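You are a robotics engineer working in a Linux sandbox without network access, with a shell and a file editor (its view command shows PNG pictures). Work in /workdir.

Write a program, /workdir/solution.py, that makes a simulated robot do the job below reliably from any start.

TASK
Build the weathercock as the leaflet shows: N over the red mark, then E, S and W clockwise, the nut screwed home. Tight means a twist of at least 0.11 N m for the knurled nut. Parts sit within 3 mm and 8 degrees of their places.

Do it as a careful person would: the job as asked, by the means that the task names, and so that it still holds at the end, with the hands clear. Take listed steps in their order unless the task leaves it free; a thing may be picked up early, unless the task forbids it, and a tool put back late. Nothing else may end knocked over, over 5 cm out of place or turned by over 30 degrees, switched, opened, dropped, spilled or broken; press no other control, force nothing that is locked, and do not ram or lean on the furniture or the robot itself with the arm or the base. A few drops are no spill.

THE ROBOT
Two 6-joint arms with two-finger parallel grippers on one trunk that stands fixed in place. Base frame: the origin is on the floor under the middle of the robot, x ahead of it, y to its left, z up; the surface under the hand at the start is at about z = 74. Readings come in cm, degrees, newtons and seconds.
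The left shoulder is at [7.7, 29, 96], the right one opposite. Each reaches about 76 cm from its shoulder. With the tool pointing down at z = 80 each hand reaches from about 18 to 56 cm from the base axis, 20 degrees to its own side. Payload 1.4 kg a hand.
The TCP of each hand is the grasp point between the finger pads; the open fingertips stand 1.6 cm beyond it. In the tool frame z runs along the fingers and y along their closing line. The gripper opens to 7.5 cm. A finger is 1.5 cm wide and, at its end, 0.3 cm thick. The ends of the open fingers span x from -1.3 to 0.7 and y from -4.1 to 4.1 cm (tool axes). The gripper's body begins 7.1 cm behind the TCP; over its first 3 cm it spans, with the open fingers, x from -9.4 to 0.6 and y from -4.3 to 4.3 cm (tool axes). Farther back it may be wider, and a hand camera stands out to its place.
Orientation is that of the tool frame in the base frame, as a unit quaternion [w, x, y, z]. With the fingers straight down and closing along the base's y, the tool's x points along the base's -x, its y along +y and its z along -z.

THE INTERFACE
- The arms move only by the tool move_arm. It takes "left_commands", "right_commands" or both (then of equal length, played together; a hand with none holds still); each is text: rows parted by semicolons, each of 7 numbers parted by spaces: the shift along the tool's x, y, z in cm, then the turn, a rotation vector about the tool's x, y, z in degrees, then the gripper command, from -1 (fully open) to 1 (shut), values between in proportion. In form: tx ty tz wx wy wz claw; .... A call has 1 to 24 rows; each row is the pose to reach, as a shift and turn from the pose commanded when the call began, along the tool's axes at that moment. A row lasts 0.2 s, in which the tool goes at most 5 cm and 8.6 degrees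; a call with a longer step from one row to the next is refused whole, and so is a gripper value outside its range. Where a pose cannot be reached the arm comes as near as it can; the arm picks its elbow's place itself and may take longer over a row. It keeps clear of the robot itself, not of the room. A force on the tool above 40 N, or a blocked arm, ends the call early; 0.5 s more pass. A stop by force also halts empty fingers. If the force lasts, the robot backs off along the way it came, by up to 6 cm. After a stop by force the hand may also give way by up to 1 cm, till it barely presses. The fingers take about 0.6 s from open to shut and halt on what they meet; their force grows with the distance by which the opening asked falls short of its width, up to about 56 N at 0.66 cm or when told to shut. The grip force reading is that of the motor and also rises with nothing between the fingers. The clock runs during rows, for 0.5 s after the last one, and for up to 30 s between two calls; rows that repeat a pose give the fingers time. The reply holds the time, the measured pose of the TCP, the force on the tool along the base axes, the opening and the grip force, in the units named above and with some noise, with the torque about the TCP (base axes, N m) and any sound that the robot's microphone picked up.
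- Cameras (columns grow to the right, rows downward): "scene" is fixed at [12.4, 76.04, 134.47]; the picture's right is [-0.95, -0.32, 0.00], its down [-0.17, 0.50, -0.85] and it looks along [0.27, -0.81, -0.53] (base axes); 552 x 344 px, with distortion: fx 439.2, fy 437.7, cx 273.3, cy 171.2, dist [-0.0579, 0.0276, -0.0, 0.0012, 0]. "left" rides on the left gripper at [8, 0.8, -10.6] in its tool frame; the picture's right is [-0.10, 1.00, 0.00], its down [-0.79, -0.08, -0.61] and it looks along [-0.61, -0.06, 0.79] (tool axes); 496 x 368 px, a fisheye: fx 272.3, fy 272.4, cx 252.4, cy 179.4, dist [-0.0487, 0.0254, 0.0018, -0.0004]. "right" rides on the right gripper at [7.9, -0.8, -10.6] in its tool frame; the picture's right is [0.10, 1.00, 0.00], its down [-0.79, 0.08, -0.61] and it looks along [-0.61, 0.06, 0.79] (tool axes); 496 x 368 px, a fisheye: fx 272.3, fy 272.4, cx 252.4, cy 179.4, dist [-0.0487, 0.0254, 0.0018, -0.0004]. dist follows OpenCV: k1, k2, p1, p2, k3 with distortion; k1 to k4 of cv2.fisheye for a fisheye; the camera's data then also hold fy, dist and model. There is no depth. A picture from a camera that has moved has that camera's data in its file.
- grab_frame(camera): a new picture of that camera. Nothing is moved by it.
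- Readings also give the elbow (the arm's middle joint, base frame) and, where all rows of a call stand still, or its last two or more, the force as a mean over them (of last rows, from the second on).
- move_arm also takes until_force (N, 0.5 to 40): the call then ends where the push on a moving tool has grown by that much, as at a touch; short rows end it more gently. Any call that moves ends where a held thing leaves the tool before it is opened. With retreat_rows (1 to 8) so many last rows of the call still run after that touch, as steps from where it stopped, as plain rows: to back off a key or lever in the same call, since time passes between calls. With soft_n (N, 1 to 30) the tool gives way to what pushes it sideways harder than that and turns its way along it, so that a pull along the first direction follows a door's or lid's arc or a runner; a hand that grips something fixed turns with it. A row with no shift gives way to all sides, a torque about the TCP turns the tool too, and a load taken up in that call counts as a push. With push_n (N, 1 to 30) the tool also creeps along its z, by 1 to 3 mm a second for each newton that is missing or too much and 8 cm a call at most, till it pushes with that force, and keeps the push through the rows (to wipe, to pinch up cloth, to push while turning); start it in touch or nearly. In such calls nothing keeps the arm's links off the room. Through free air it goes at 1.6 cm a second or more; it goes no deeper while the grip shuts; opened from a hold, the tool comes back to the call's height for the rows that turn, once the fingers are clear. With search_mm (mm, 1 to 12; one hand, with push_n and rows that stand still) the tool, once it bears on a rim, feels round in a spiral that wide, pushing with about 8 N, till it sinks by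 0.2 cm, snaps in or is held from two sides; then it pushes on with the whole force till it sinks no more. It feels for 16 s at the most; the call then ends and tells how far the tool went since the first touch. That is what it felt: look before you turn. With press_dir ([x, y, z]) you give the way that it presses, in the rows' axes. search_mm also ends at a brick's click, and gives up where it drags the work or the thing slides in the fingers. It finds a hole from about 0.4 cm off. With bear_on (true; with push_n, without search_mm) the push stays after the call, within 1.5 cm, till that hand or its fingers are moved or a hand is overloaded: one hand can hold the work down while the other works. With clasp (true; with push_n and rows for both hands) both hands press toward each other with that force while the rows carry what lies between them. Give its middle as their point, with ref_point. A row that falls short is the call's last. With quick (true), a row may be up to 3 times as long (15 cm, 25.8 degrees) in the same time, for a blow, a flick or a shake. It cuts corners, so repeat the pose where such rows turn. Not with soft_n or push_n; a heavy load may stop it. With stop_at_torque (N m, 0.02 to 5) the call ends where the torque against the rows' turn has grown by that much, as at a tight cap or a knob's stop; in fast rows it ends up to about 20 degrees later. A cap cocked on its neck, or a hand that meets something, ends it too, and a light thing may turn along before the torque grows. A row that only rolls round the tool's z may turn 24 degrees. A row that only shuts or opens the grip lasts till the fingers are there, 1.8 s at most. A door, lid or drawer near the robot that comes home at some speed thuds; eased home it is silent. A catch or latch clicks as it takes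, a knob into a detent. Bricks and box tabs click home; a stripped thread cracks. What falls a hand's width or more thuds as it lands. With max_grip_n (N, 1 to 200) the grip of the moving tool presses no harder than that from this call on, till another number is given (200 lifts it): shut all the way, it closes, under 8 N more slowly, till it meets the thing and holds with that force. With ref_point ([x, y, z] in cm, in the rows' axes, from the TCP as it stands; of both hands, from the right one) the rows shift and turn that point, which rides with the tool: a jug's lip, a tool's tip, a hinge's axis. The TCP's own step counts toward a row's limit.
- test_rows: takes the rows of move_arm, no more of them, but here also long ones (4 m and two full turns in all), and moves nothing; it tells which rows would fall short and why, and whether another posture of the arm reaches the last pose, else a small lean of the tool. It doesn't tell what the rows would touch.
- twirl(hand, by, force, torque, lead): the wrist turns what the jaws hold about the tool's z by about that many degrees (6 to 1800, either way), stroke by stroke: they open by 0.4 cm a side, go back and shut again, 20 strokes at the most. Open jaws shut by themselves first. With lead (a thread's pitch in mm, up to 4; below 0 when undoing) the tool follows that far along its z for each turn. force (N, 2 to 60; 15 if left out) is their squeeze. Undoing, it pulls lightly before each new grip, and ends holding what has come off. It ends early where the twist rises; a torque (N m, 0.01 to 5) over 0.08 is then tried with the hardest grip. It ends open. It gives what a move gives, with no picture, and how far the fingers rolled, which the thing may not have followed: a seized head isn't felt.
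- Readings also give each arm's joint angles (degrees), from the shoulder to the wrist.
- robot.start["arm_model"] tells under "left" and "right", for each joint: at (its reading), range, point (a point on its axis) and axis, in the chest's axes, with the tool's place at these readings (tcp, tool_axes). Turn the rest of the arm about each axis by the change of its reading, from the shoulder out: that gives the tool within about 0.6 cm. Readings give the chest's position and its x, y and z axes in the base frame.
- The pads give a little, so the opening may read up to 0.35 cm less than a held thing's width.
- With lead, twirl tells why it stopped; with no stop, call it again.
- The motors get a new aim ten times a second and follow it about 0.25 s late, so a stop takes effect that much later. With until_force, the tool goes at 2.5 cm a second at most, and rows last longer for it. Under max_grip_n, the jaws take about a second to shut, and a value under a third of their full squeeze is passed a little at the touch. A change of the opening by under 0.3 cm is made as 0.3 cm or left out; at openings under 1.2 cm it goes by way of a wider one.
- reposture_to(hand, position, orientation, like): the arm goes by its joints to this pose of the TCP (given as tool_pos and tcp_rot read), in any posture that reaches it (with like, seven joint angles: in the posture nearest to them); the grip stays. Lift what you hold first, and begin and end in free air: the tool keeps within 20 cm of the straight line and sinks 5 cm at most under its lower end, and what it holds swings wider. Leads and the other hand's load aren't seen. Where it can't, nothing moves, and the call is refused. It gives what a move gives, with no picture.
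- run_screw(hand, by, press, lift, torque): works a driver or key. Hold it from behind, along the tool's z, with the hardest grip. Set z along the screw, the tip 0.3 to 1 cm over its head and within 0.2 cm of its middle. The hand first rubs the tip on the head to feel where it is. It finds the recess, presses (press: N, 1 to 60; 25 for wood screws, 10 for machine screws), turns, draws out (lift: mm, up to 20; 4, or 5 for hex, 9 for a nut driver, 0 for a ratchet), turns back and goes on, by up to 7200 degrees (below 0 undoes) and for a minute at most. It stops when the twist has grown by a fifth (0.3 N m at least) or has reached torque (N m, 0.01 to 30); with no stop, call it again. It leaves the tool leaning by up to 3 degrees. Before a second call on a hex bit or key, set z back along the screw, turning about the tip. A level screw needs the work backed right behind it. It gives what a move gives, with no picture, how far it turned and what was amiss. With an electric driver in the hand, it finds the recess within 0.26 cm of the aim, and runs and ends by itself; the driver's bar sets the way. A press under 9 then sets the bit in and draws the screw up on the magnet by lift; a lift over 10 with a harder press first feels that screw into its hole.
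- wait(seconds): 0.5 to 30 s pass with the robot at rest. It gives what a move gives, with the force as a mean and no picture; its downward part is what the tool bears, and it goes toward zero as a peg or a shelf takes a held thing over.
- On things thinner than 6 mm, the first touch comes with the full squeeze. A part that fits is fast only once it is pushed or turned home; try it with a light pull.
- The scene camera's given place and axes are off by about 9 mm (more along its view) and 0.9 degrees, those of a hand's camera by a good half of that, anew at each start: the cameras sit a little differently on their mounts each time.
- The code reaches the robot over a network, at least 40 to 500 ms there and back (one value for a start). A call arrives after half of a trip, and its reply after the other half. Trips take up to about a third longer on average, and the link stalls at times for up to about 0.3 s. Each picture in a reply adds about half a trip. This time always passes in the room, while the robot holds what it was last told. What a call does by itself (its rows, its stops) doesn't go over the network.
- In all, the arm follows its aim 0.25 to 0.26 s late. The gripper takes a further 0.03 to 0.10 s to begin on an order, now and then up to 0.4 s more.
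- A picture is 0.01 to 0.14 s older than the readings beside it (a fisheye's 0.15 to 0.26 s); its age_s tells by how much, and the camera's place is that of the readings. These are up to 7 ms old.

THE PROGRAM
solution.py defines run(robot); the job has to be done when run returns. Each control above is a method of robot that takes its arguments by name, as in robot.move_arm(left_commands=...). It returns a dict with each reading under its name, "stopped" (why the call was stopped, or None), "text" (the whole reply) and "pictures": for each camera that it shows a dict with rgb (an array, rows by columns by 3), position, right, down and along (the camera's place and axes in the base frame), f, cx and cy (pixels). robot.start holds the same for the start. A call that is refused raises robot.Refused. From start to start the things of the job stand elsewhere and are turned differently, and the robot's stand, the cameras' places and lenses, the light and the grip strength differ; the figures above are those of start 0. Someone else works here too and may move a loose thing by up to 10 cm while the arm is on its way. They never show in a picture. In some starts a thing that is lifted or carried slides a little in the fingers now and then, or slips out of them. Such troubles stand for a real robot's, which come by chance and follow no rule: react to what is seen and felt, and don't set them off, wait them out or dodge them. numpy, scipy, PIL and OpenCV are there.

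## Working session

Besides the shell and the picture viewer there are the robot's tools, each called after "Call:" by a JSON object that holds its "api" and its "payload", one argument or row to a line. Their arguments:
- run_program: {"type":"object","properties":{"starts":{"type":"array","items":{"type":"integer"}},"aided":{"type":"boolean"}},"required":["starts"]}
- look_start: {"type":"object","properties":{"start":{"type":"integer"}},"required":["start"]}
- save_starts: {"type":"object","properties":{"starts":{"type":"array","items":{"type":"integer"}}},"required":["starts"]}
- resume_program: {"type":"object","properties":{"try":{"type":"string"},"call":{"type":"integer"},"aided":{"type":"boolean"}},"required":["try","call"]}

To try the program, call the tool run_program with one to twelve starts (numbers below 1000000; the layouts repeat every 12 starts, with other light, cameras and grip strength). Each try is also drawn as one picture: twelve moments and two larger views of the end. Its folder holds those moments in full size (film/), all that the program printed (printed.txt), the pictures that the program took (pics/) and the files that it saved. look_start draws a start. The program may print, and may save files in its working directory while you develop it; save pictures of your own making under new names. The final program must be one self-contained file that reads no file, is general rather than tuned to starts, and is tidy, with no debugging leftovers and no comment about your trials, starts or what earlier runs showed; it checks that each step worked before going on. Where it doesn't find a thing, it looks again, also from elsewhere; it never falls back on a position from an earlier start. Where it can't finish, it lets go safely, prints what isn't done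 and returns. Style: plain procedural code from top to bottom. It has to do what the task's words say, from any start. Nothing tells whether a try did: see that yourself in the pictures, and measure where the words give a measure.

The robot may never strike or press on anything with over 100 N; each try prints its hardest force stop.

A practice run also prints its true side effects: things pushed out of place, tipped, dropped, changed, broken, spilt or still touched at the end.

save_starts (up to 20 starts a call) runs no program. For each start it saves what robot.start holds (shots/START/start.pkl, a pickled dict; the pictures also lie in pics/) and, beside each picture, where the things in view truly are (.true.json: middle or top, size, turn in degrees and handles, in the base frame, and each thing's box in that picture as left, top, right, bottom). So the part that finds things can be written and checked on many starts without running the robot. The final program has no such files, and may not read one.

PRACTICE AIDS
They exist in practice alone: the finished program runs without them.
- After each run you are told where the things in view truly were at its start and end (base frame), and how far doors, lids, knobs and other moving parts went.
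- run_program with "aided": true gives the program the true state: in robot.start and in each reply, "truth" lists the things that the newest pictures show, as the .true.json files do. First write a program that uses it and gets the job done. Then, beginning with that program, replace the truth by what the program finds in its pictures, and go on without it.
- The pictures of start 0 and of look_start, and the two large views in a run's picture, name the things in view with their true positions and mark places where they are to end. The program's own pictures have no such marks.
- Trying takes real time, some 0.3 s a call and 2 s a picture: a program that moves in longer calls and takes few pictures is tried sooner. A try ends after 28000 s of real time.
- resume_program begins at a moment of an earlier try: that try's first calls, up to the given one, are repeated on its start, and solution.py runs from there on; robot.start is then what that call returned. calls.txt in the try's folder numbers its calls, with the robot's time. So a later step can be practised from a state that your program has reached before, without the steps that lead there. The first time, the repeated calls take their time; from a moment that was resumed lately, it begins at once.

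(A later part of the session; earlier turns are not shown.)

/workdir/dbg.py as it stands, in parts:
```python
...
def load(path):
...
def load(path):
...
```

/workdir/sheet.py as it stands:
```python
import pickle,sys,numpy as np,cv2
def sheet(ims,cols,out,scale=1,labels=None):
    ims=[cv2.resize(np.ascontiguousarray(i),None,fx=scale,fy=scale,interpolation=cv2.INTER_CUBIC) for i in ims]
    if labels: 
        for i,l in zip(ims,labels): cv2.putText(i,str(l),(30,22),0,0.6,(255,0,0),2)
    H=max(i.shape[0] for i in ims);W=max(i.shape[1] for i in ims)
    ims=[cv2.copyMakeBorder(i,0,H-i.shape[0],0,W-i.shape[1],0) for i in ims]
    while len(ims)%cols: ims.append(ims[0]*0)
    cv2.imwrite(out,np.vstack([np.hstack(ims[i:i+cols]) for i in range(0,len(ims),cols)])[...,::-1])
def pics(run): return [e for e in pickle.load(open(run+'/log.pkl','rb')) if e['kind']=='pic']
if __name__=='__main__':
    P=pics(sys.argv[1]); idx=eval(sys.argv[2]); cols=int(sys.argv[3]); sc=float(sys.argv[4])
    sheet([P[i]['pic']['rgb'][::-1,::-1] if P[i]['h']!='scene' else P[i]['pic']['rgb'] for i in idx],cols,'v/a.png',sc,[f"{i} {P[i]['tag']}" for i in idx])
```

```bash
cd /workdir; head -16 runs/031_start29/printed.txt | cut -c1-200; sed -n 148,215p runs/031_start29/printed.txt | grep -v known | cut -c1-230
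```

```text
  [84] found foot [57.7  14.76 83.81] 3.25  up [-0.  0.  1.] T[59.0, 16.0, 83.8] y-90 t0
  [84] found leaflet [86.35 17.3  87.3 ] 2.47  up [-0. -0.  1.] T[87.7, 18.9, 87.3] y-88 t0
  [84] found rack [56.48 44.55 75.48] 2.82  up [-0.  0.  1.]
  [84] found hub [43.38 32.3  75.5 ] 3.36  up [0. 0. 1.] T[44.2, 33.2, 75.5] y142 t0
  [84] found arrow [ 45.85 -25.07  75.22] 3.18  up [0. 0. 1.] T[48.1, -24.2, 75.2] y-161 t0
  [84] found cockerel [60.86 -2.87 79.14] 3.25  up [ 0.01 -0.    1.  ] T[62.5, -1.7, 79.1] y-129 t0
  [84] found large ball [34.38 13.87 76.31] 3.37  up [-0. -0.  1.] T[35.7, 14.5, 76.3] y57 t0
  [84] found small ball [34.28  2.87 75.61] 3.49  up [ 0. -0.  1.] T[35.8, 3.5, 75.6] y-87 t0
  [84] found W [58.18 30.06 74.56] 3.25  up [-0.08  1.    0.02] T[59.1, 31.3, 74.6] y71 t90
  [84] found E [68.23 31.05 74.57] 3.17  up [-0.08  1.   -0.  ] T[69.2, 32.5, 74.6] y175 t90
  [84] found N [42.55 46.6  74.59] 3.16  up [-0.08  1.    0.  ] T[43.1, 47.5, 74.6] y-69 t90
  [84] found S [74.45 40.92 74.56] 3.06  up [-0.08  1.    0.  ] T[75.1, 42.6, 74.6] y-157 t90
  [84] found nut [42.2  -3.73 74.62] 3.60  up [-0. -0.  1.] T[43.9, -3.0, 74.6] y65 t0
  [84] found ring [47.81 -0.37 74.42] 3.43  up [ 0.01 -0.    1.  ] T[49.5, 0.5, 74.4] y151 t0
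CHECKPOINT surveyed 84 cpu 83 rss 136/290
  [84] large ball l start t44 az-112^ p2.3 c0.8 r38 > l seat t44 az47^ p2.3 c0.8 r17
CHECKPOINT S 428 cpu 263 rss 159/290
  [428] S l start t52 az21 p4.0 c5.5 r10 > l rest(end 28,34) t42 az90^ p4.0 c5.5 r42 > l rest(end 28,34) t42 az-90^ p2.2 c3.5 r40 > l rest(front 29,-17) t53 az-77 p2.2 c3.5 r50 > r rest(front 29,-17) t39 az104 p4.0 c5.5 r33 > r se
  [432] seen 5.0 [ 0.1   0.07 -0.02] [-0.  -0.   0.1] s0.87/213 like 0.84 T[75.1, 42.6, 74.6] y-157 t90
  [434] seen 2.0 [ 0.09  0.03 -0.03] [-0.  -0.1 -0.1] s0.86/405 like 0.80 T[75.1, 42.6, 74.6] y-157 t90
  [438] off [-0.11  0.01 -0.01  0.14  0.1   0.26] gap 0.47 0.5 [-0.12  0.05  0.01]
  [440] in hand 0.47 [-0.02 -0.08  0.06] [-0.2  0.1 -0.4] s0.85/163 like 0.90 T[75.0, 42.4, 78.2] y-157 t90
CHECKPOINT S 440 cpu 266 rss 159/290
  [440] S l rest(end 28,34) t42 az-89^ p4.0 c9.5 r37 > l rest(end 28,34) t46 az90^ p2.2 c3.5 r42 > l rest(front 29,-9) t49 az-77 p2.2 c3.5 r43 > r rest(front 29,-9) t39 az104 p4.0 c5.5 r39 > r seat t90 az45 p4.0 c5.5 r13
  [444] in hand 0.47 [-0.01 -0.02  0.02] [ 0.5 -0.2 -0.1] s0.83/165 like 0.94 T[28.9, 34.7, 82.4] y-68 t90
  [446] lower [-0.02 -0.01 -0.18] 0.1 [-1.1, -0.9, 1.7]
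  [450] lies [-0.1   0.03 -0.01] [-0.1 -0.2  0.3] s0.85/217 like 0.93 T[28.6, 34.4, 78.5] y1 t90
CHECKPOINT S 450 cpu 269 rss 160/290
  [450] S l start t46 az90^ p2.2 c3.5 r42 > l rest(front 29,-9) t49 az-77 p2.2 c3.5 r43 > r rest(front 29,-9) t39 az104 p4.0 c5.5 r39 > r seat t90 az45 p4.0 c5.5 r13
  [456] seen 5.0 [ 0.07 -0.3  -0.04] [ 0.2  0.  -0.3] s0.86/229 like 0.95 T[28.6, 34.4, 78.5] y1 t90
  [458] seen 2.0 [ 0.02  0.02 -0.06] [ 0.1  0.  -0.3] s0.87/443 like 0.96 T[28.6, 34.4, 78.5] y1 t90
  [461] off [ 0.01 -0.03  0.08  0.21 -0.09 -0.11] gap 0.48 0.5 [ 0.01 -0.04  0.09]
  [463] in hand 0.48 [-0.06 -0.03  0.08] [-0.2 -0.1 -1.2] s0.84/188 like 0.95 T[28.5, 34.4, 82.5] y-170 t91
CHECKPOINT S 463 cpu 271 rss 161/290
  [463] S l rest(front 29,-9) t49 az-77 p2.2 c7.5 r43 > r rest(front 29,-9) t39 az104 p4.0 c5.5 r39 > r seat t90 az45 p4.0 c5.5 r13
  [466] in hand 0.48 [-0.04 -0.    0.05] [-0.1 -0.  -0.2] s0.85/190 like 0.93 T[29.5, -5.2, 78.5] y105 t90
  [468] lower [-0.11  0.03 -0.18] 0.3 [-0.6, -0.8, 1.9]
  [472] lies [-0.17  0.13 -0.07] [ 0.1 -0.  -0.3] s0.83/226 like 0.84 T[29.4, -5.4, 74.6] y104 t90
CHECKPOINT S 472 cpu 274 rss 162/290
  [472] S r start t39 az103 p4.0 c5.5 r38 > r seat t90 az45 p4.0 c5.5 r13
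  [479] seen 5.0 [-0.11  0.25  0.01] [ 0. -0. -0.] s0.72/202 like 0.78 T[29.4, -5.4, 74.6] y104 t90
  [481] seen 2.0 [ 0.    0.05 -0.01] [-0.   0.   0.1] s0.69/402 like 0.66 T[29.4, -5.4, 74.6] y104 t90
  [484] off [ 0.01 -0.01  0.06 -0.11  0.07 -0.04] gap 0.48 0.5 [-0.02 -0.05  0.05]
!! call 485 stopped in row 6 (right hand): the held thing left the tool; the commanded pose is now the measured one []
Trouble: the right arm did not get there (stopped in row 6 (right hand): the held thing left the tool; the commanded pose is now the measured one).
CHECKPOINT trouble 485 cpu 275 rss 162/290
  [565] found S [27.22 -5.64 74.54] 3.03  up [-0.08 -1.    0.  ] T[29.0, -5.3, 74.6] y102 t90
CHECKPOINT surveyed 565 cpu 292 rss 162/290
  [565] S r start t31 az101 p3.0 c4.0 r39 > r seat t90 az54 p3.0 c4.0 r11
  [569] seen 5.0 [0.06 0.15 0.  ] [-0. -0.  0.] s0.75/218 like 0.84 T[29.0, -5.3, 74.6] y102 t90
  [571] seen 2.0 [ 0.02  0.   -0.01] [-0.1 -0.   0.1] s0.67/416 like 0.73 T[29.0, -5.3, 74.6] y102 t90
  [573] off [-0.01 -0.05 -0.09 -0.04 -0.11 -0.22] gap 0.48 0.5 [-0.02 -0.06 -0.02]
!! call 574 stopped in row 7 (right hand): the held thing left the tool; the commanded pose is now the measured one []
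Trouble: the right arm did not get there (stopped in row 7 (right hand): the held thing left the tool; the commanded pose is now the measured one).
CHECKPOINT trouble 574 cpu 295 rss 165/290
  [657] found S [26.5  -4.2  74.53] 3.10  up [-0.08 -1.    0.  ] T[28.2, -3.8, 74.6] y80 t90
CHECKPOINT surveyed 657 cpu 313 rss 164/290
  [657] S r start t40 az79 p4.0 c9.5 r28 > r seat t90 az45 p4.0 c9.5 r14
  [661] seen 5.0 [ 0.11  0.11 -0.01] [-0.1 -0.  -0.1] s0.67/207 like 0.77 T[28.2, -3.8, 74.6] y80 t90
  [663] seen 2.0 [ 0.02  0.05 -0.02] [-0.1 -0.   0.1] s0.65/411 like 0.71 T[28.2, -3.8, 74.6] y80 t90
  [665] off [ 0.01 -0.01 -0.04  0.07  0.07 -0.08] gap 0.48 0.5 [-0.1  -0.04  0.  ]
  [667] in hand 0.48 [-0.09 -0.01  0.07] [-0.4  0.5  0.8] s0.79/173 like 0.72 T[28.1, -4.0, 78.4] y80 t89
CHECKPOINT S 667 cpu 317 rss 166/290
  [667] S r seat t90 az45 p4.0 c13.5 r15
  [674] in hand 0.48 [ 0.09  0.01 -0.08] [ 0.5  0.1 -0.9] s0.81/338 [0.15 0.22 0.03] [-0.  -0.   0.4] s0.71/905 [ 0.02 -0.01  0.  ] [-0. -0. -0.] s0.68/621 like 0.89 T[65.4, 15.9, 86.6] y1 t1
  [679] over [-0.01  0.02  0.23] 3
```

```bash
cd /workdir; for s in 31 32; do echo == $s; grep -n -B8 -A30 '!! call' runs/031_start$s/printed.txt | grep -v known | cut -c1-230; done
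```

```text
== 31
274-CHECKPOINT screwing 874 cpu 234 rss 165/288
275-  [874] cockerel r skew21 t61 az65 p5.2 c0.2 r17 > r rest(base 28,15) t61 az90 p5.2 c0.2 r49 > r rest(base 28,15) t29 az90 p5.2 c0.0 r35 > r rest(base 38,-21) t29 az-54 p5.2 c0.0 r43 > l rest(base 38,-21) t61 az-54 p5.2 c0.0 r
276-  [878] seen 10.0 [-0.19 -0.09  0.03] [-0.1  0.  -0.9] s0.73/215 like 0.95 T[66.6, -18.9, 79.1] y100 t0
277-  [880] seen 2.0 [-0.07 -0.15  0.05] [-0.1  0.  -0.7] s0.72/459 like 0.93 T[66.6, -18.9, 79.1] y100 t0
278-  [884] off [ 0.04  0.06  0.04 -0.15  0.45  0.43] gap 0.96 1.0 [-0.02  0.03  0.08]
279-  [886] in hand 0.96 [-0.05 -0.01  0.  ] [-0.4 -0.9 -0.7] s0.83/203 like 0.91 T[66.0, -19.0, 82.6] y64 t1
280-CHECKPOINT cockerel 886 cpu 246 rss 184/288
281-  [886] cockerel r rest(base 28,15) t60 az90 p5.2 c4.2 r50 > r rest(base 28,15) t29 az90 p5.2 c0.0 r35 > r rest(base 38,-21) t29 az-54 p5.2 c0.0 r43 > l rest(base 38,-21) t61 az-54 p5.2 c0.0 r39 > l seat t60 az-76 p5.2 c0.0 r2
282:!! call 890 stopped in row 18 (right hand): the held thing left the tool; the commanded pose is now the measured one []
283-Trouble: the right arm did not get there (stopped in row 18 (right hand): the held thing left the tool; the commanded pose is now the measured one).
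284-CHECKPOINT trouble 890 cpu 251 rss 184/288
288-  [972] found cockerel [26.52 10.61 75.1 ] 3.18  up [ 0.03 -0.99 -0.13] T[26.2, 10.9, 75.1] y115 t98
289-CHECKPOINT surveyed 972 cpu 266 rss 174/290
290-  [972] cockerel l start t10 az34^ p1.1 c1.2 r14 > l seat t88 az14 p1.1 c1.2 r21
291-  [976] seen 10.0 [ 0.06 -0.04  0.01] [-0.   0.  -0.6] s0.64/217 like 0.97 T[26.2, 10.9, 75.1] y115 t98
292-  [978] seen 2.0 [ 0.04 -0.01  0.04] [-0.  -0.  -0.1] s0.63/426 like 0.95 T[26.2, 10.9, 75.1] y115 t98
293-  [982] off [-0.03 -0.01  0.07 -0.08 -0.09 -0.08] gap 3.12 3.2 [-0.05  0.05  0.11]
294-  [984] in hand 3.12 [ 0.04 -0.03 -0.11] [-0.4  1.1 -0.5] s0.63/128 like 0.95 T[26.1, 10.9, 79.1] y115 t97
295-CHECKPOINT cockerel 984 cpu 267 rss 174/290
296-  [984] cockerel l seat t89 az14 p1.1 c5.2 r21
297-  [990] in hand 3.12 [ 0.06 -0.01 -0.01] [ 4.2  0.5 -0.1] s0.69/239 [-0.1  -0.06  0.13] [ 0. -0.  0.] s0.83/1150 [ 0.   -0.01 -0.01] [0.  0.  0.1] s0.78/423 [ 0.    0.01 -0.01] [-0.   0.   0.3] s0.87/397 like 0.90 T[53.7, 1.1,
298-  [993] over [-0.01  0.03  0.23] 1
299-  [994] touched [-0.07  0.1  -0.49] aim [0. 0.]
300-  [995] lower [-0.06  0.12 -0.07] 0.9 [-0.7, 1.9, 0.7]
301-  [997] in hand 3.12 [-0.05 -0.01  0.03] [ 0.9 -0.1 -0. ] s0.68/199 [-0.   -0.01 -0.03] [-0.   0.  -0.2] s0.81/1216 [ 0.   -0.02 -0.02] [-0. -0. -0.] s0.79/451 [ 0.01  0.03 -0.02] [ 0.   0.  -0.1] s0.83/364 like 0.89 T[53.7, 1
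302-  [997] down [-0.08  0.02  0.03]
303-  [1002] seated [ 0.02 -0.01  0.03] [-0.1  0.  -2.6] s0.74/346 like 0.92 T[53.7, 1.5, 96.9] y-78 t0
304-CHECKPOINT cockerel 1004 cpu 271 rss 174/290
305-The weathercock is built.
306-cpu 271 ..........................................................................................................................................................................................................................
== 32
266-CHECKPOINT screwing 875 cpu 240 rss 167/289
267-  [875] cockerel r start t63 az53 p5.2 c0.0 r14 > r rest(base 28,5) t63 az90 p5.2 c0.0 r36 > l rest(base 28,5) t57 az-90 p5.2 c0.0 r26 > l seat t56 az-72 p5.2 c0.0 r27
268-  [879] seen 10.0 [ 0.17  0.01 -0.01] [0. 0. 1.] s0.87/176 like 0.92 T[70.8, -28.6, 79.1] y-125 t0
269-  [881] seen 2.0 [ 0.06 -0.01 -0.03] [ 0.   0.  -0.1] s0.86/400 like 0.87 T[70.8, -28.6, 79.1] y-125 t0
270-  [883] off [ 0.02  0.01  0.04 -0.06 -0.    0.12] gap 0.96 1.0 [ 0.26 -0.08  0.2 ]
271-  [885] in hand 0.96 [-0.02 -0.   -0.03] [ 0.1  0.  -0.3] s0.74/175 like 0.93 T[70.4, -28.6, 82.7] y-125 t1
272-CHECKPOINT cockerel 885 cpu 247 rss 184/289
273-  [885] cockerel r rest(base 28,5) t63 az90 p5.2 c4.0 r36 > l rest(base 28,5) t57 az-90 p5.2 c0.0 r26 > l seat t56 az-72 p5.2 c0.0 r27
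274:!! call 888 stopped in row 4 (right hand): the held thing left the tool; the commanded pose is now the measured one []
275-Trouble: the right arm did not get there (stopped in row 4 (right hand): the held thing left the tool; the commanded pose is now the measured one).
276-CHECKPOINT trouble 888 cpu 249 rss 184/289
280-  [977] found cockerel [27.39 -3.55 75.12] 3.22  up [ 0.03  0.99 -0.13] T[28.3, -3.2, 75.1] y-46 t98
281-CHECKPOINT surveyed 977 cpu 267 rss 175/290
282-  [977] cockerel l start t14 az36^ p1.1 c1.2 r38 > l seat30 t84 az-12 p1.1 c1.2 r37
283-  [981] seen 10.0 [ 0.12 -0.2   0.  ] [0. 0. 0.] s0.64/232 like 0.97 T[28.3, -3.2, 75.1] y-46 t98
284-  [983] seen 2.0 [ 0.04 -0.06  0.  ] [ 0.   0.  -0.2] s0.64/437 like 0.95 T[28.3, -3.2, 75.1] y-46 t98
285-  [990] off [ 0.04  0.09 -0.17 -0.67 -0.2  -0.13] gap 3.11 3.2 [-0.01  0.16 -0.17]
286-  [992] in hand 3.11 [-0.01  0.   -0.14] [-0.4  1.1  0.2] s0.76/120 like 0.95 T[28.2, -3.4, 79.0] y-46 t97
287-CHECKPOINT cockerel 992 cpu 268 rss 192/290
288-  [992] cockerel l seat30 t86 az-11 p1.1 c5.2 r34
289-  [998] in hand 3.11 [-0.05 -0.02  0.1 ] [-0.  -0.9 -0.2] s0.72/239 [ 0.2   0.02 -0.05] [ 0.  -0.  -0.3] s0.78/1255 [ 0.01  0.   -0.01] [-0.  -0.   0.4] s0.71/521 [-0.   -0.01  0.01] [-0.  -0.   0.5] s0.85/376 like 0.89 T[53.6
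290-  [1001] over [0.03 0.01 0.37] 1
291-  [1002] touched [ 0.1  -0.03 -0.29] aim [0. 0.]
292-  [1003] worked [-0.08  0.27 -0.09] by [-0.18  0.3  -1.64] [ 1.23  2.29 -0.02]
293-  [1003] lower [-0.08  0.27 -0.09] 2.6 [-0.4, 1.4, 0.7]
294-  [1005] in hand 3.11 [-0.02 -0.   -0.01] [-0.5 -0.4  0.2] s0.70/211 [0.   0.   0.02] [-0.  -0.  -0.2] s0.77/1421 [ 0.01  0.01 -0.04] [0.  0.  0.2] s0.71/616 [-0.    0.02 -0.02] [ 0.  -0.   0.1] s0.84/395 like 0.89 T[53.9, 0.3
295-  [1005] down [-0.15  0.08  0.03]
296-  [1010] seated [-0.06  0.    0.04] [-0.  -0.2  0.2] s0.76/310 like 0.93 T[53.7, 0.4, 96.9] y79 t0
297-CHECKPOINT cockerel 1012 cpu 272 rss 192/290
298-The weathercock is built.
299-cpu 272 ..........................................................................................................................................................................................................................
```

```bash
cd /workdir; cat > t48.py <<'EOF'
import pickle,sys,numpy as np
np.set_printoptions(precision=2,suppress=True,linewidth=200)
run,a,b=sys.argv[1],int(sys.argv[2]),int(sys.argv[3])
L=pickle.load(open(f'runs/{run}/log.pkl','rb'))
for e in L:
    if a<=e['n']<=b:
        r=e['reply']; kw=e['kw']
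        h='left' if 'left_commands' in kw else 'right' if 'right_commands' in kw else None
        if not h: print(e['n'],e['call'],kw); continue
        rows=np.array([[float(x) for x in row.split()] for row in kw[h+'_commands'].split(';')])
        st=np.diff(np.vstack([np.zeros(7),rows]),axis=0)
        print(e['n'],h,'t',r['time'],'rows',len(rows),'pos',r[h+'_tool_pos'],'gap',r[h+'_finger_gap'],'gf',r[h+'_gripper_force'],'F',r[h+'_contact_force'],r['stopped'] and r['stopped'][:40],{k:v for k,v in r.items() if 'sound' in k or 'heard' in k})
        if len(sys.argv)>4:
            print('    step cm',np.linalg.norm(st[:,:3],axis=1)); print('    step deg',np.linalg.norm(st[:,3:6],axis=1))
EOF
python3 t48.py 031_start31 884 892 v; python3 t48.py 031_start32 883 890 v; python3 t48.py 031_start29 181 185 v;  python3 t48.py 031_start29 484 486 v; python3 t48.py 031_start29 573 575 v; python3 t48.py 031_start27 333 335 v
```

```text
884 right t 2035.3 rows 3 pos [66.15, -18.97, 79.74] gap 0.96 gf 55.0 F [-4.6, 0.4, 1.1] None {}
    step cm [0. 0. 0.]
    step deg [0. 0. 0.]
885 right t 2037.4 rows 7 pos [66.0, -18.98, 83.29] gap 0.96 gf 54.8 F [0.6, 0.0, -3.1] None {}
    step cm [2.14 0.68 1.   1.24 1.   0.38 0.  ]
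    step deg [1.81 0.32 0.   0.   0.   0.   0.  ]
886 grab_frame {'camera': 'right'}
887 left t 2045.3 rows 24 pos [28.68, 44.59, 101.66] gap 4.64 gf 0.0 F [1.5, -0.9, 0.1] None {}
    step cm [0.42 0.56 0.5  0.92 1.55 2.49 2.34 2.41 2.53 2.88 2.93 2.88 2.83 2.78 2.73 2.67 2.62 2.57 2.52 2.47 2.41 2.36 2.25 1.22]
    step deg [0.69 1.23 1.22 1.19 2.02 3.26 3.09 3.23 3.43 3.95 4.08 4.07 4.07 4.06 4.05 4.04 4.04 4.03 4.02 4.01 4.   4.   3.88 2.13]
888 left t 2046.8 rows 4 pos [27.44, 44.95, 101.71] gap 4.64 gf 0.1 F [1.8, -0.8, 0.2] None {}
    step cm [0.66 0.36 0.13 0.  ]
    step deg [1.17 0.64 0.23 0.  ]
889 right t 2055.2 rows 24 pos [47.72, -20.63, 103.28] gap 0.96 gf 55.0 F [3.3, -0.3, 0.1] None {}
    step cm [0.   0.7  0.32 0.55 0.93 1.57 1.65 1.48 1.39 1.35 1.38 1.26 1.21 1.37 1.67 1.78 1.77 1.76 1.74 1.73 1.15 0.63 0.35 0.19]
    step deg [0.   1.97 0.14 0.24 0.42 0.71 0.74 0.67 0.63 0.61 0.63 0.57 0.55 0.63 0.77 0.82 0.82 0.82 0.82 0.81 0.54 0.3  0.16 0.09]
890 right t 2060.0 rows 24 pos [30.15, 13.01, 94.08] gap 0.0 gf 42.1 F [-0.5, 0.0, 0.5] stopped in row 18 (right hand): the held {'heard': 'thud'}
    step cm [1.38 0.44 0.76 1.29 2.21 2.66 2.68 2.7  2.73 2.75 2.77 2.79 2.81 2.83 2.85 2.87 2.89 2.46 1.36 0.75 0.41 0.1  0.24 0.41]
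    step deg [1.15 0.42 0.71 1.2  2.   2.34 2.27 2.21 2.15 2.09 2.04 1.99 1.94 1.9  1.86 1.82 1.79 1.5  0.82 0.45 0.25 0.06 0.   0.01]
891 left t 2061.2 rows 2 pos [27.43, 44.96, 101.71] gap 4.64 gf 0.0 F [0.8, -0.9, -0.2] None {}
    step cm [0.07 0.  ]
    step deg [0.19 0.  ]
892 right t 2062.3 rows 2 pos [30.35, 12.98, 94.21] gap 0.0 gf 42.3 F [2.4, 2.3, -1.7] None {}
    step cm [0.72 0.  ]
    step deg [0.96 0.  ]
883 right t 2165.4 rows 3 pos [70.48, -29.16, 79.45] gap 0.96 gf 58.9 F [4.1, -2.5, 1.1] None {}
    step cm [0. 0. 0.]
    step deg [0. 0. 0.]
884 right t 2167.7 rows 7 pos [70.15, -29.12, 83.2] gap 0.96 gf 58.9 F [0.9, -0.3, -2.8] None {}
    step cm [2.13 0.7  1.   1.24 1.   0.38 0.  ]
    step deg [1.6  0.21 0.   0.   0.   0.   0.  ]
885 grab_frame {'camera': 'right'}
886 right t 2176.7 rows 24 pos [54.22, -17.89, 105.71] gap 0.96 gf 60.0 F [3.5, -1.1, 0.5] None {}
    step cm [0.   0.3  0.58 0.51 0.86 1.46 1.74 1.73 1.72 1.71 1.7  1.69 1.68 1.67 1.66 1.65 1.63 1.62 1.61 1.6  1.59 1.32 0.73 0.4 ]
    step deg [0.   0.11 1.15 0.31 0.52 0.89 1.06 1.06 1.06 1.06 1.06 1.06 1.06 1.06 1.06 1.06 1.06 1.06 1.06 1.06 1.06 0.89 0.49 0.27]
887 right t 2182.3 rows 24 pos [36.62, -0.16, 87.94] gap 0.96 gf 58.3 F [2.0, -0.8, 1.9] None {}
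    step cm [0.22 0.05 0.33 0.61 1.04 1.77 3.01 3.6  3.55 2.9  2.91 1.69 0.93 0.51 0.13 1.12 0.32 0.54 0.91 1.08 1.13 1.2  1.41 1.38]
    step deg [0.15 0.03 0.92 0.71 1.2  2.04 3.46 4.13 4.07 3.33 3.34 1.95 1.07 0.59 0.15 1.44 0.29 0.48 0.82 0.97 1.02 1.08 1.27 1.24]
888 right t 2183.8 rows 13 pos [33.89, 2.96, 86.56] gap 0.0 gf 45.4 F [2.1, -1.0, 1.5] stopped in row 4 (right hand): the held  {}
    step cm [1.28 1.25 1.28 1.2  1.28 1.3  1.41 1.3  0.71 0.39 0.22 0.01 0.  ]
    step deg [1.14 1.12 1.15 1.08 1.16 1.18 1.29 1.19 0.66 0.36 0.2  0.01 0.  ]
889 left t 2185.0 rows 2 pos [50.69, 3.86, 94.87] gap 4.59 gf 0.0 F [-0.4, 0.3, -1.3] None {}
    step cm [0.33 0.  ]
    step deg [0.27 0.  ]
890 left t 2187.1 rows 6 pos [48.96, 5.07, 96.68] gap 4.59 gf 0.1 F [2.6, -3.0, -0.2] None {}
    step cm [0.42 0.74 0.91 0.74 0.28 0.  ]
    step deg [0.19 0.03 0.04 0.03 0.01 0.  ]
181 left t 529.0 rows 3 pos [71.94, 31.74, 76.04] gap 3.15 gf 51.1 F [-4.9, 1.0, 1.5] None {}
    step cm [0. 0. 0.]
    step deg [0. 0. 0.]
182 left t 531.1 rows 7 pos [71.82, 31.73, 79.84] gap 3.15 gf 50.5 F [0.4, -0.4, -2.8] None {}
    step cm [1.99 0.57 0.99 1.99 1.   0.38 0.  ]
    step deg [1.41 0.06 0.   1.   0.   0.   0.  ]
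183 grab_frame {'camera': 'left'}
184 left t 538.8 rows 24 pos [66.89, 28.72, 85.57] gap 0.0 gf 39.7 F [0.6, 1.1, -0.9] stopped in row 10 (left hand): the held  {}
    step cm [0.   0.83 0.27 0.46 0.78 1.33 1.61 1.62 1.64 1.64 1.67 1.66 1.65 1.66 1.52 1.48 0.83 0.46 0.25 0.06 0.68 0.62 1.05 1.78]
    step deg [0.   1.09 0.14 0.24 0.4  0.68 0.82 0.82 0.82 0.82 0.82 0.81 0.8  0.8  0.73 0.71 0.39 0.22 0.12 0.03 2.07 0.99 1.69 2.87]
185 left t 539.9 rows 2 pos [67.1, 28.74, 85.73] gap 0.0 gf 39.9 F [2.2, 0.0, -0.3] None {}
    step cm [0.57 0.  ]
    step deg [1. 0.]
484 right t 1310.1 rows 3 pos [28.64, -4.1, 76.5] gap 0.48 gf 51.1 F [-1.2, -0.3, 1.3] None {}
    step cm [0. 0. 0.]
    step deg [0. 0. 0.]
485 right t 1312.3 rows 7 pos [28.64, -4.27, 80.2] gap 0.0 gf 39.6 F [-0.3, -0.7, -0.2] stopped in row 6 (right hand): the held  {}
    step cm [0.57 0.47 1.   1.31 1.01 0.38 0.  ]
    step deg [0.62 0.12 0.01 0.46 0.01 0.   0.  ]
486 left t 1313.5 rows 2 pos [27.49, 44.89, 101.7] gap 1.89 gf 0.0 F [0.6, -0.2, 0.4] None {}
    step cm [0.07 0.  ]
    step deg [0.12 0.  ]
573 right t 1573.9 rows 3 pos [28.38, -4.71, 76.75] gap 0.48 gf 51.3 F [-1.2, -1.8, 0.3] None {}
    step cm [0. 0. 0.]
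    step deg [0. 0. 0.]
574 right t 1576.0 rows 7 pos [28.59, -4.95, 80.72] gap 0.0 gf 39.6 F [-0.3, 1.0, -2.8] stopped in row 7 (right hand): the held  {}
    step cm [0.68 0.48 1.   1.3  1.   0.38 0.  ]
    step deg [0.47 0.12 0.01 0.38 0.01 0.   0.  ]
575 left t 1577.1 rows 2 pos [27.54, 45.26, 102.09] gap 1.89 gf 0.0 F [0.5, 0.2, -0.4] None {}
    step cm [0.02 0.  ]
    step deg [0.31 0.  ]
333 left t 906.4 rows 3 pos [64.34, 32.18, 77.39] gap 1.46 gf 56.1 F [-5.4, 0.0, 2.4] None {}
    step cm [0. 0. 0.]
    step deg [0. 0. 0.]
334 left t 908.2 rows 7 pos [64.29, 32.12, 81.57] gap 0.0 gf 43.1 F [-0.6, -0.1, -2.4] stopped in row 6 (left hand): the held t {}
    step cm [2.11 0.66 1.   1.24 1.   0.38 0.  ]
    step deg [1.66 0.23 0.   0.   0.   0.   0.  ]
335 left t 909.4 rows 2 pos [64.23, 32.01, 81.43] gap 0.0 gf 43.5 F [0.5, 0.2, -0.4] None {}
    step cm [0.39 0.  ]
    step deg [0.35 0.  ]
```

```bash
cd /workdir; for s in 25 26 27 28 29 31 32 34 35 36; do echo "== $s" $(grep -E '\] nut [0-9]' runs/031_start$s/printed.txt | awk '{print $3"/"$4}' | tr '\n' ' '); done; grep stroke runs/031_start28/printed.txt | tail -4; grep stroke runs/031_start34/printed.txt | tail -4;  grep stroke runs/031_start35/printed.txt | tail -4; cat t16.py; cat dbg.py
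```

```text
== 25 17.30/s0.70 17.29/s0.72 17.23/s0.86 17.19/s0.84 17.16/s0.85 17.11/s0.85 17.07/s0.87 17.03/s0.89 16.99/s0.87 16.94/s0.86 16.91/s0.88 16.86/s0.86 16.82/s0.89 16.78/s0.90 16.74/s0.89 16.70/s0.85 16.66/s0.86 16.61/s0.88 16.57/s0.86 16.53/s0.86 16.52/s0.90
== 26 17.30/s0.86 17.29/s0.88 17.25/s0.88 17.20/s0.85 17.17/s0.92 17.12/s0.88 17.08/s0.88 17.05/s0.88 17.00/s0.91 16.96/s0.89 16.91/s0.89 16.87/s0.88 16.83/s0.90 16.79/s0.88 16.75/s0.88 16.71/s0.90 16.67/s0.88 16.63/s0.88 16.59/s0.87 16.55/s0.88 16.54/s0.86
== 27 17.30/s0.88 17.29/s0.88 17.25/s0.91 17.20/s0.90 17.16/s0.90 17.11/s0.92 17.07/s0.92 17.03/s0.91 16.99/s0.91 16.95/s0.91 16.91/s0.92 16.87/s0.91 16.82/s0.92 16.78/s0.91 16.74/s0.91 16.70/s0.91 16.66/s0.89 16.62/s0.86 16.57/s0.88 16.52/s0.91 16.53/s0.86
== 28 17.36/s0.81 17.34/s0.85 17.31/s0.88 17.27/s0.85 17.22/s0.89 17.19/s0.84 17.15/s0.85 17.10/s0.86 17.06/s0.88 17.02/s0.86 16.97/s0.84 16.94/s0.86 16.89/s0.82 16.85/s0.86 16.81/s0.83 16.77/s0.83 16.73/s0.82 16.69/s0.84 16.65/s0.82 16.61/s0.85 16.60/s0.85
== 29 17.39/s0.27 17.28/s0.87 17.28/s0.86 17.25/s0.86 17.21/s0.90 17.17/s0.87 17.13/s0.85 17.09/s0.90 17.04/s0.90 17.01/s0.87 16.96/s0.89 16.92/s0.88 16.87/s0.89 16.84/s0.91 16.80/s0.83 16.75/s0.90 16.71/s0.90 16.67/s0.94 16.62/s0.88 16.58/s0.83 16.54/s0.90 16.53/s0.88
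== 31 17.31/s0.68 17.32/s0.80 17.28/s0.85 17.24/s0.82 17.20/s0.82 17.16/s0.83 17.12/s0.85 17.09/s0.85 17.05/s0.88 17.01/s0.84 16.97/s0.85 16.94/s0.85 16.90/s0.84 16.86/s0.88 16.82/s0.87 16.79/s0.88 16.75/s0.83 16.71/s0.83 16.68/s0.84 16.64/s0.80 16.59/s0.81 16.57/s0.78
== 32 17.30/s0.79 17.31/s0.79 17.27/s0.83 17.23/s0.85 17.19/s0.83 17.15/s0.82 17.11/s0.85 17.07/s0.84 17.04/s0.82 17.00/s0.82 16.97/s0.86 16.93/s0.83 16.89/s0.85 16.85/s0.88 16.81/s0.84 16.77/s0.85 16.73/s0.84 16.69/s0.86 16.65/s0.83 16.62/s0.80 16.58/s0.82 16.56/s0.86
== 34 17.31/s0.81 17.30/s0.81 17.26/s0.86 17.22/s0.86 17.18/s0.85 17.13/s0.84 17.09/s0.87 17.04/s0.91 17.00/s0.89 16.97/s0.92 16.92/s0.87 16.89/s0.88 16.85/s0.91 16.80/s0.90 16.76/s0.89 16.72/s0.86 16.67/s0.87 16.63/s0.85 16.59/s0.86 16.55/s0.82
== 35 17.33/s0.86 17.35/s0.91 17.31/s0.90 17.27/s0.90 17.21/s0.92 17.17/s0.90 17.12/s0.90 17.07/s0.91 17.02/s0.92 16.98/s0.92 16.93/s0.90 16.88/s0.92 16.83/s0.91 16.78/s0.92 16.74/s0.91 16.69/s0.90 16.63/s0.88 16.59/s0.90
== 36 17.30/s0.79 17.29/s0.84 17.24/s0.79 17.19/s0.79 17.15/s0.81 17.11/s0.82 17.06/s0.80 17.02/s0.86 16.97/s0.79 16.92/s0.83 16.88/s0.88 16.83/s0.80 16.78/s0.79 16.74/s0.83 16.69/s0.85 16.65/s0.82 16.60/s0.77 16.56/s0.80 16.52/s0.85
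  [808] stroke [-3, 1, 0, 6, -6, 2, -2, 1, 2, -3, 1, 2] 0.0
  [826] stroke [2, -1, 0, 0, -3, 3, -2, -2, 1, 5, -3, -3] 0.0
  [844] stroke [-1, 7, 5, -5, 2, -1, -2, -5, -4, -2, 4, -10] 0.0
  [856] stroke [7, 14, 25] 0.21333333333333337
  [837] stroke [-3, 3, 1, 0, 4, 2, -2, -1, 3, 5, 1, 2] 0.0
  [855] stroke [-1, -5, 1, 0, 0, 2, 5, -2, -2, 2, -2, 2] 0.0
  [873] stroke [1, -2, -2, -1, -5, -2, -4, 1, 3, 3, 2, -1] 0.0
  [894] stroke [1, 0, -3, 1, -1, -4, -2, -3, 0, 10, 12, 18] 0.21833333333333338
  [833] stroke [4, 0, -4, 5, -1, -1, 1, -1, 1, -2, 3, 5, 5, -2] 0.0
  [853] stroke [3, 3, -4, 2, 1, -1, -2, 1, -1, 3, -5, 0, 0, 0] 0.0
  [873] stroke [1, 0, -3, 6, 0, 0, 0, 1, 2, -4, -1, -1, 3, 2] 0.0
  [895] stroke [-2, 1, 1, -7, -1, 5, -1, 4, 3, 3, 4, 11, 24] 0.22499999999999998
from dbg import *
import sys
V=load(f'runs/{sys.argv[1]}/views.pkl'); name=sys.argv[2]; idx=eval(sys.argv[3]); half=float(sys.argv[4]) if len(sys.argv)>4 else 7
off=eval(sys.argv[5]) if len(sys.argv)>5 else (0,0,0)
idx=[i if i<0 else next(k for k,v in enumerate(V) if v['n']>=i) for i in idx]
shots(V,idx,name,half=half,size=620,cols=min(3,len(idx)),names=[name]+sys.argv[6:],offset=off)
from lib import *
import pickle
from sheet import sheet
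np.set_printoptions(precision=2,suppress=True,linewidth=200)
def upgrade(V):
    for v in V:
        if 'stances' not in v:
            v['stances']={h:dict(q=v['state'][h][0],gap=v['state'][h][1],play=v['play'] if h==v['hand'] else np.zeros(6)) for h in HANDS}
        place_view(v)
    return V
def load(path):
    V,A=pickle.load(open(path,'rb'))
    for h in HANDS: arms[h].update(A[h])
    if 'rgb' not in V[0]:
        import glob,os
        fs=sorted((f for f in glob.glob(os.path.dirname(path)+'/pics/*.png') if not os.path.basename(f).startswith('000')),key=lambda f:int(os.path.basename(f).split('_')[0]))
        assert len(fs)>=len(V),(len(fs),len(V))
        for v,f in zip(V,fs):
            assert v['hand'] in f; v['rgb']=np.ascontiguousarray(cv2.imread(f)[...,::-1])
    return upgrade(V)
def draw(v,traces,centre=None,half=None,size=400,label='',gamma=.7):
    if centre is None: c=np.array([248,184.]); half=248
    else: c=project(v,np.array(centre)); half=half*272/length(v['camera'][:3,3]-centre)
    k=size/2/half; M=np.array([[-k,0,size/2+k*c[0]],[0,-k,size/2+k*c[1]]])
    im=cv2.warpAffine(v['rgb'],M,(size,size),flags=cv2.INTER_CUBIC); im=(255*(im/255.)**gamma).astype(np.uint8)
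    for f in traces:
        if f is None or f['view'] is not v: continue
        m,p,_=trace_misses(f); px=project(v,p); ok=(np.exp(-.5*(m/.9)**2)*np.minimum(1,2*f['suits'])).max(1)
        for q,o in zip(px@M[:,:2].T+M[:,2],ok): cv2.circle(im,(int(q[0]*16),int(q[1]*16)),18,(0,255,0) if o>.5 else (255,0,0),-1,cv2.LINE_AA,4)
    cv2.putText(im,label,(4,14),0,.5,(255,0,255)); return im
def wire(v,scene,scale=1.3):
    im=cv2.resize((255*(v['rgb']/255.)**.6).astype(np.uint8),None,fx=scale,fy=scale,interpolation=cv2.INTER_CUBIC)
    for sh,pose in scene:
        eye=carry(inverse(pose),v['camera'][:3,3]); E=sh['edges']; fc=np.einsum('nkd,nd->nk',E[:,2:],eye-E[:,0])>0
        for a,b in E[fc[:,0]!=fc[:,1],:2]:
            P=carry(pose,np.linspace(a,b,8))
            if carry(inverse(v['camera']),P)[:,2].min()>.5: cv2.polylines(im,[(((project(v,P)+.5)*scale-.5)*16).astype(np.int32)],False,(255,0,0),1,cv2.LINE_AA,4)
    return im[::-1,::-1]
from layouts import layout
GAUGE=shift(-1.0,-.72,0)@about((54,-4,74),turn('z',-.9))
LONG={'large':'large ball','small':'small ball','cock':'cockerel'}
def truth_things(s,gauge=GAUGE):
    out={}
    for n,t in layout(s).items():
        n=LONG.get(n,n); T=gauge@shift(t['centre'][0],t['centre'][1],74)@turn('z',t['yaw'])
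        if n in LETTERS: T=T@shift(-3.7,.5,.8)@turn('y',4.3)@turn('x',90)
        if n=='foot': T=T@turn('z',90)
        if n=='cockerel': T=T@shift(1,0,0)
        out[n]=new_thing(n,T)
    return out
def near_views(V,p,n):
    def cost(v):
        px=project(v,np.array(p)); e=v['camera'][:3,3]-p
        ok=(40<px[0]<455) and 30<px[1]<(135 if abs(px[0]-250)<190 and abs(px[0]-240)>45 else 260) and carry(inverse(v['camera']),p)[2]>0
        return length(e)+1000*(not ok)
    return sorted(V,key=cost)[:n]
import glob
def cal_path(s): return (glob.glob(f'/workdir/runs/010_start{s}/views.pkl')+glob.glob(f'/workdir/runs/011_start{s}/views.pkl'))[0]
def truth_of(s):
    from layouts import SHORT
    L=pickle.load(open(cal_path(s).replace('views','log'),'rb')); d={}
    for e in L:
        for t in e['reply'].get('truth') or []:
            if t['name'] in SHORT: d[LONG.get(SHORT[t['name']],SHORT[t['name']])]=t
    return d
def restage(v):
    things.clear(); things.update({n:new_thing(n,T,h) for n,(T,h) in v['things'].items()})
def shots(run,idx,name,half=6,size=400,cols=4,names=None,offset=(0,0,0),outline_=True):
    V=load(f'runs/{run}/views.pkl') if isinstance(run,str) else run; ims=[]
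    for i in idx:
        v=V[i]; restage(v); t=things[name]; c=carry(thing_pose(t,v['stances']),t['pivot']+offset)
        sc=scene_of(v,things.values())
        tr=[trace(v,things[n],sc,3) for n in (names if names is not None else [name])]
        ims.append(draw(v,tr,c,half,size,'%d n%d %s'%(i,v['n'],v['hand'])))
    sheet(ims,cols,'v/a.png')
def profile(v,T,rx,rz,res=.02,label=''):
    from rect import rect
    e=carry(inverse(T),v['camera'][:3,3]); T2=T@turn('z',heading(e)+90)
    return rect(v,T2@turn('x',180),0,2,0,rx,(-rz[1],-rz[0]),res,label)
_load=load
def load(path):
    V=_load(path)
    if 'table' not in V[0]:
        for h in HANDS:
            S=[v for v in V if v['hand']==h and 'clear' in v]
            for v in S: v['table']=table_colour(v)
            arms[h]['table']=np.median([v['table'] for v in S],0)
        for v in V: v.setdefault('table',arms[v['hand']]['table'])
    return V
```

```bash
cd /workdir; python3 t16.py 031_start29 nut "[900,902,988]" 6 "(0,0,-1)" foot arrow 2>&1 | tail -3; sed -n 313,330p runs/031_start29/printed.txt | cut -c1-200
```

```text
CHECKPOINT nut 897 cpu 352 rss 174/290
  [900] nut 17.39 s0.27 T[59.0, 16.0, 91.9] y57 t0 T[59.0, 16.0, 83.8] y-90 t0
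Trouble: the nut is not where it was.
CHECKPOINT trouble 900 cpu 352 rss 174/290
  [982] known foot 2.24
  [982] known leaflet 2.00
  [982] known rack 2.25
  [982] known cockerel 2.56
CHECKPOINT surveyed 982 cpu 363 rss 172/291
  [986] nut 17.28 s0.87 T[59.0, 16.0, 91.9] y57 t0 T[59.0, 16.0, 83.8] y-90 t0
  [1004] nut 17.28 s0.86 T[59.0, 16.0, 91.9] y57 t0 T[59.0, 16.0, 83.8] y-90 t0
  [1009] stroke [3, 0, 1, 2] 0.0
  [1014] nut 17.25 s0.86 T[59.0, 16.0, 91.9] y-55 t0 T[59.0, 16.0, 83.8] y-90 t0
  [1019] stroke [6, 2, 1, 0] 0.0
  [1024] nut 17.21 s0.90 T[59.0, 16.0, 91.8] y-175 t0 T[59.0, 16.0, 83.8] y-90 t0
  [1029] stroke [5, 3, -1, 1] 0.0
  [1034] nut 17.17 s0.87 T[59.0, 16.0, 91.8] y66 t0 T[59.0, 16.0, 83.8] y-90 t0
  [1039] stroke [-2, 0, -2, -2] 0.0
```

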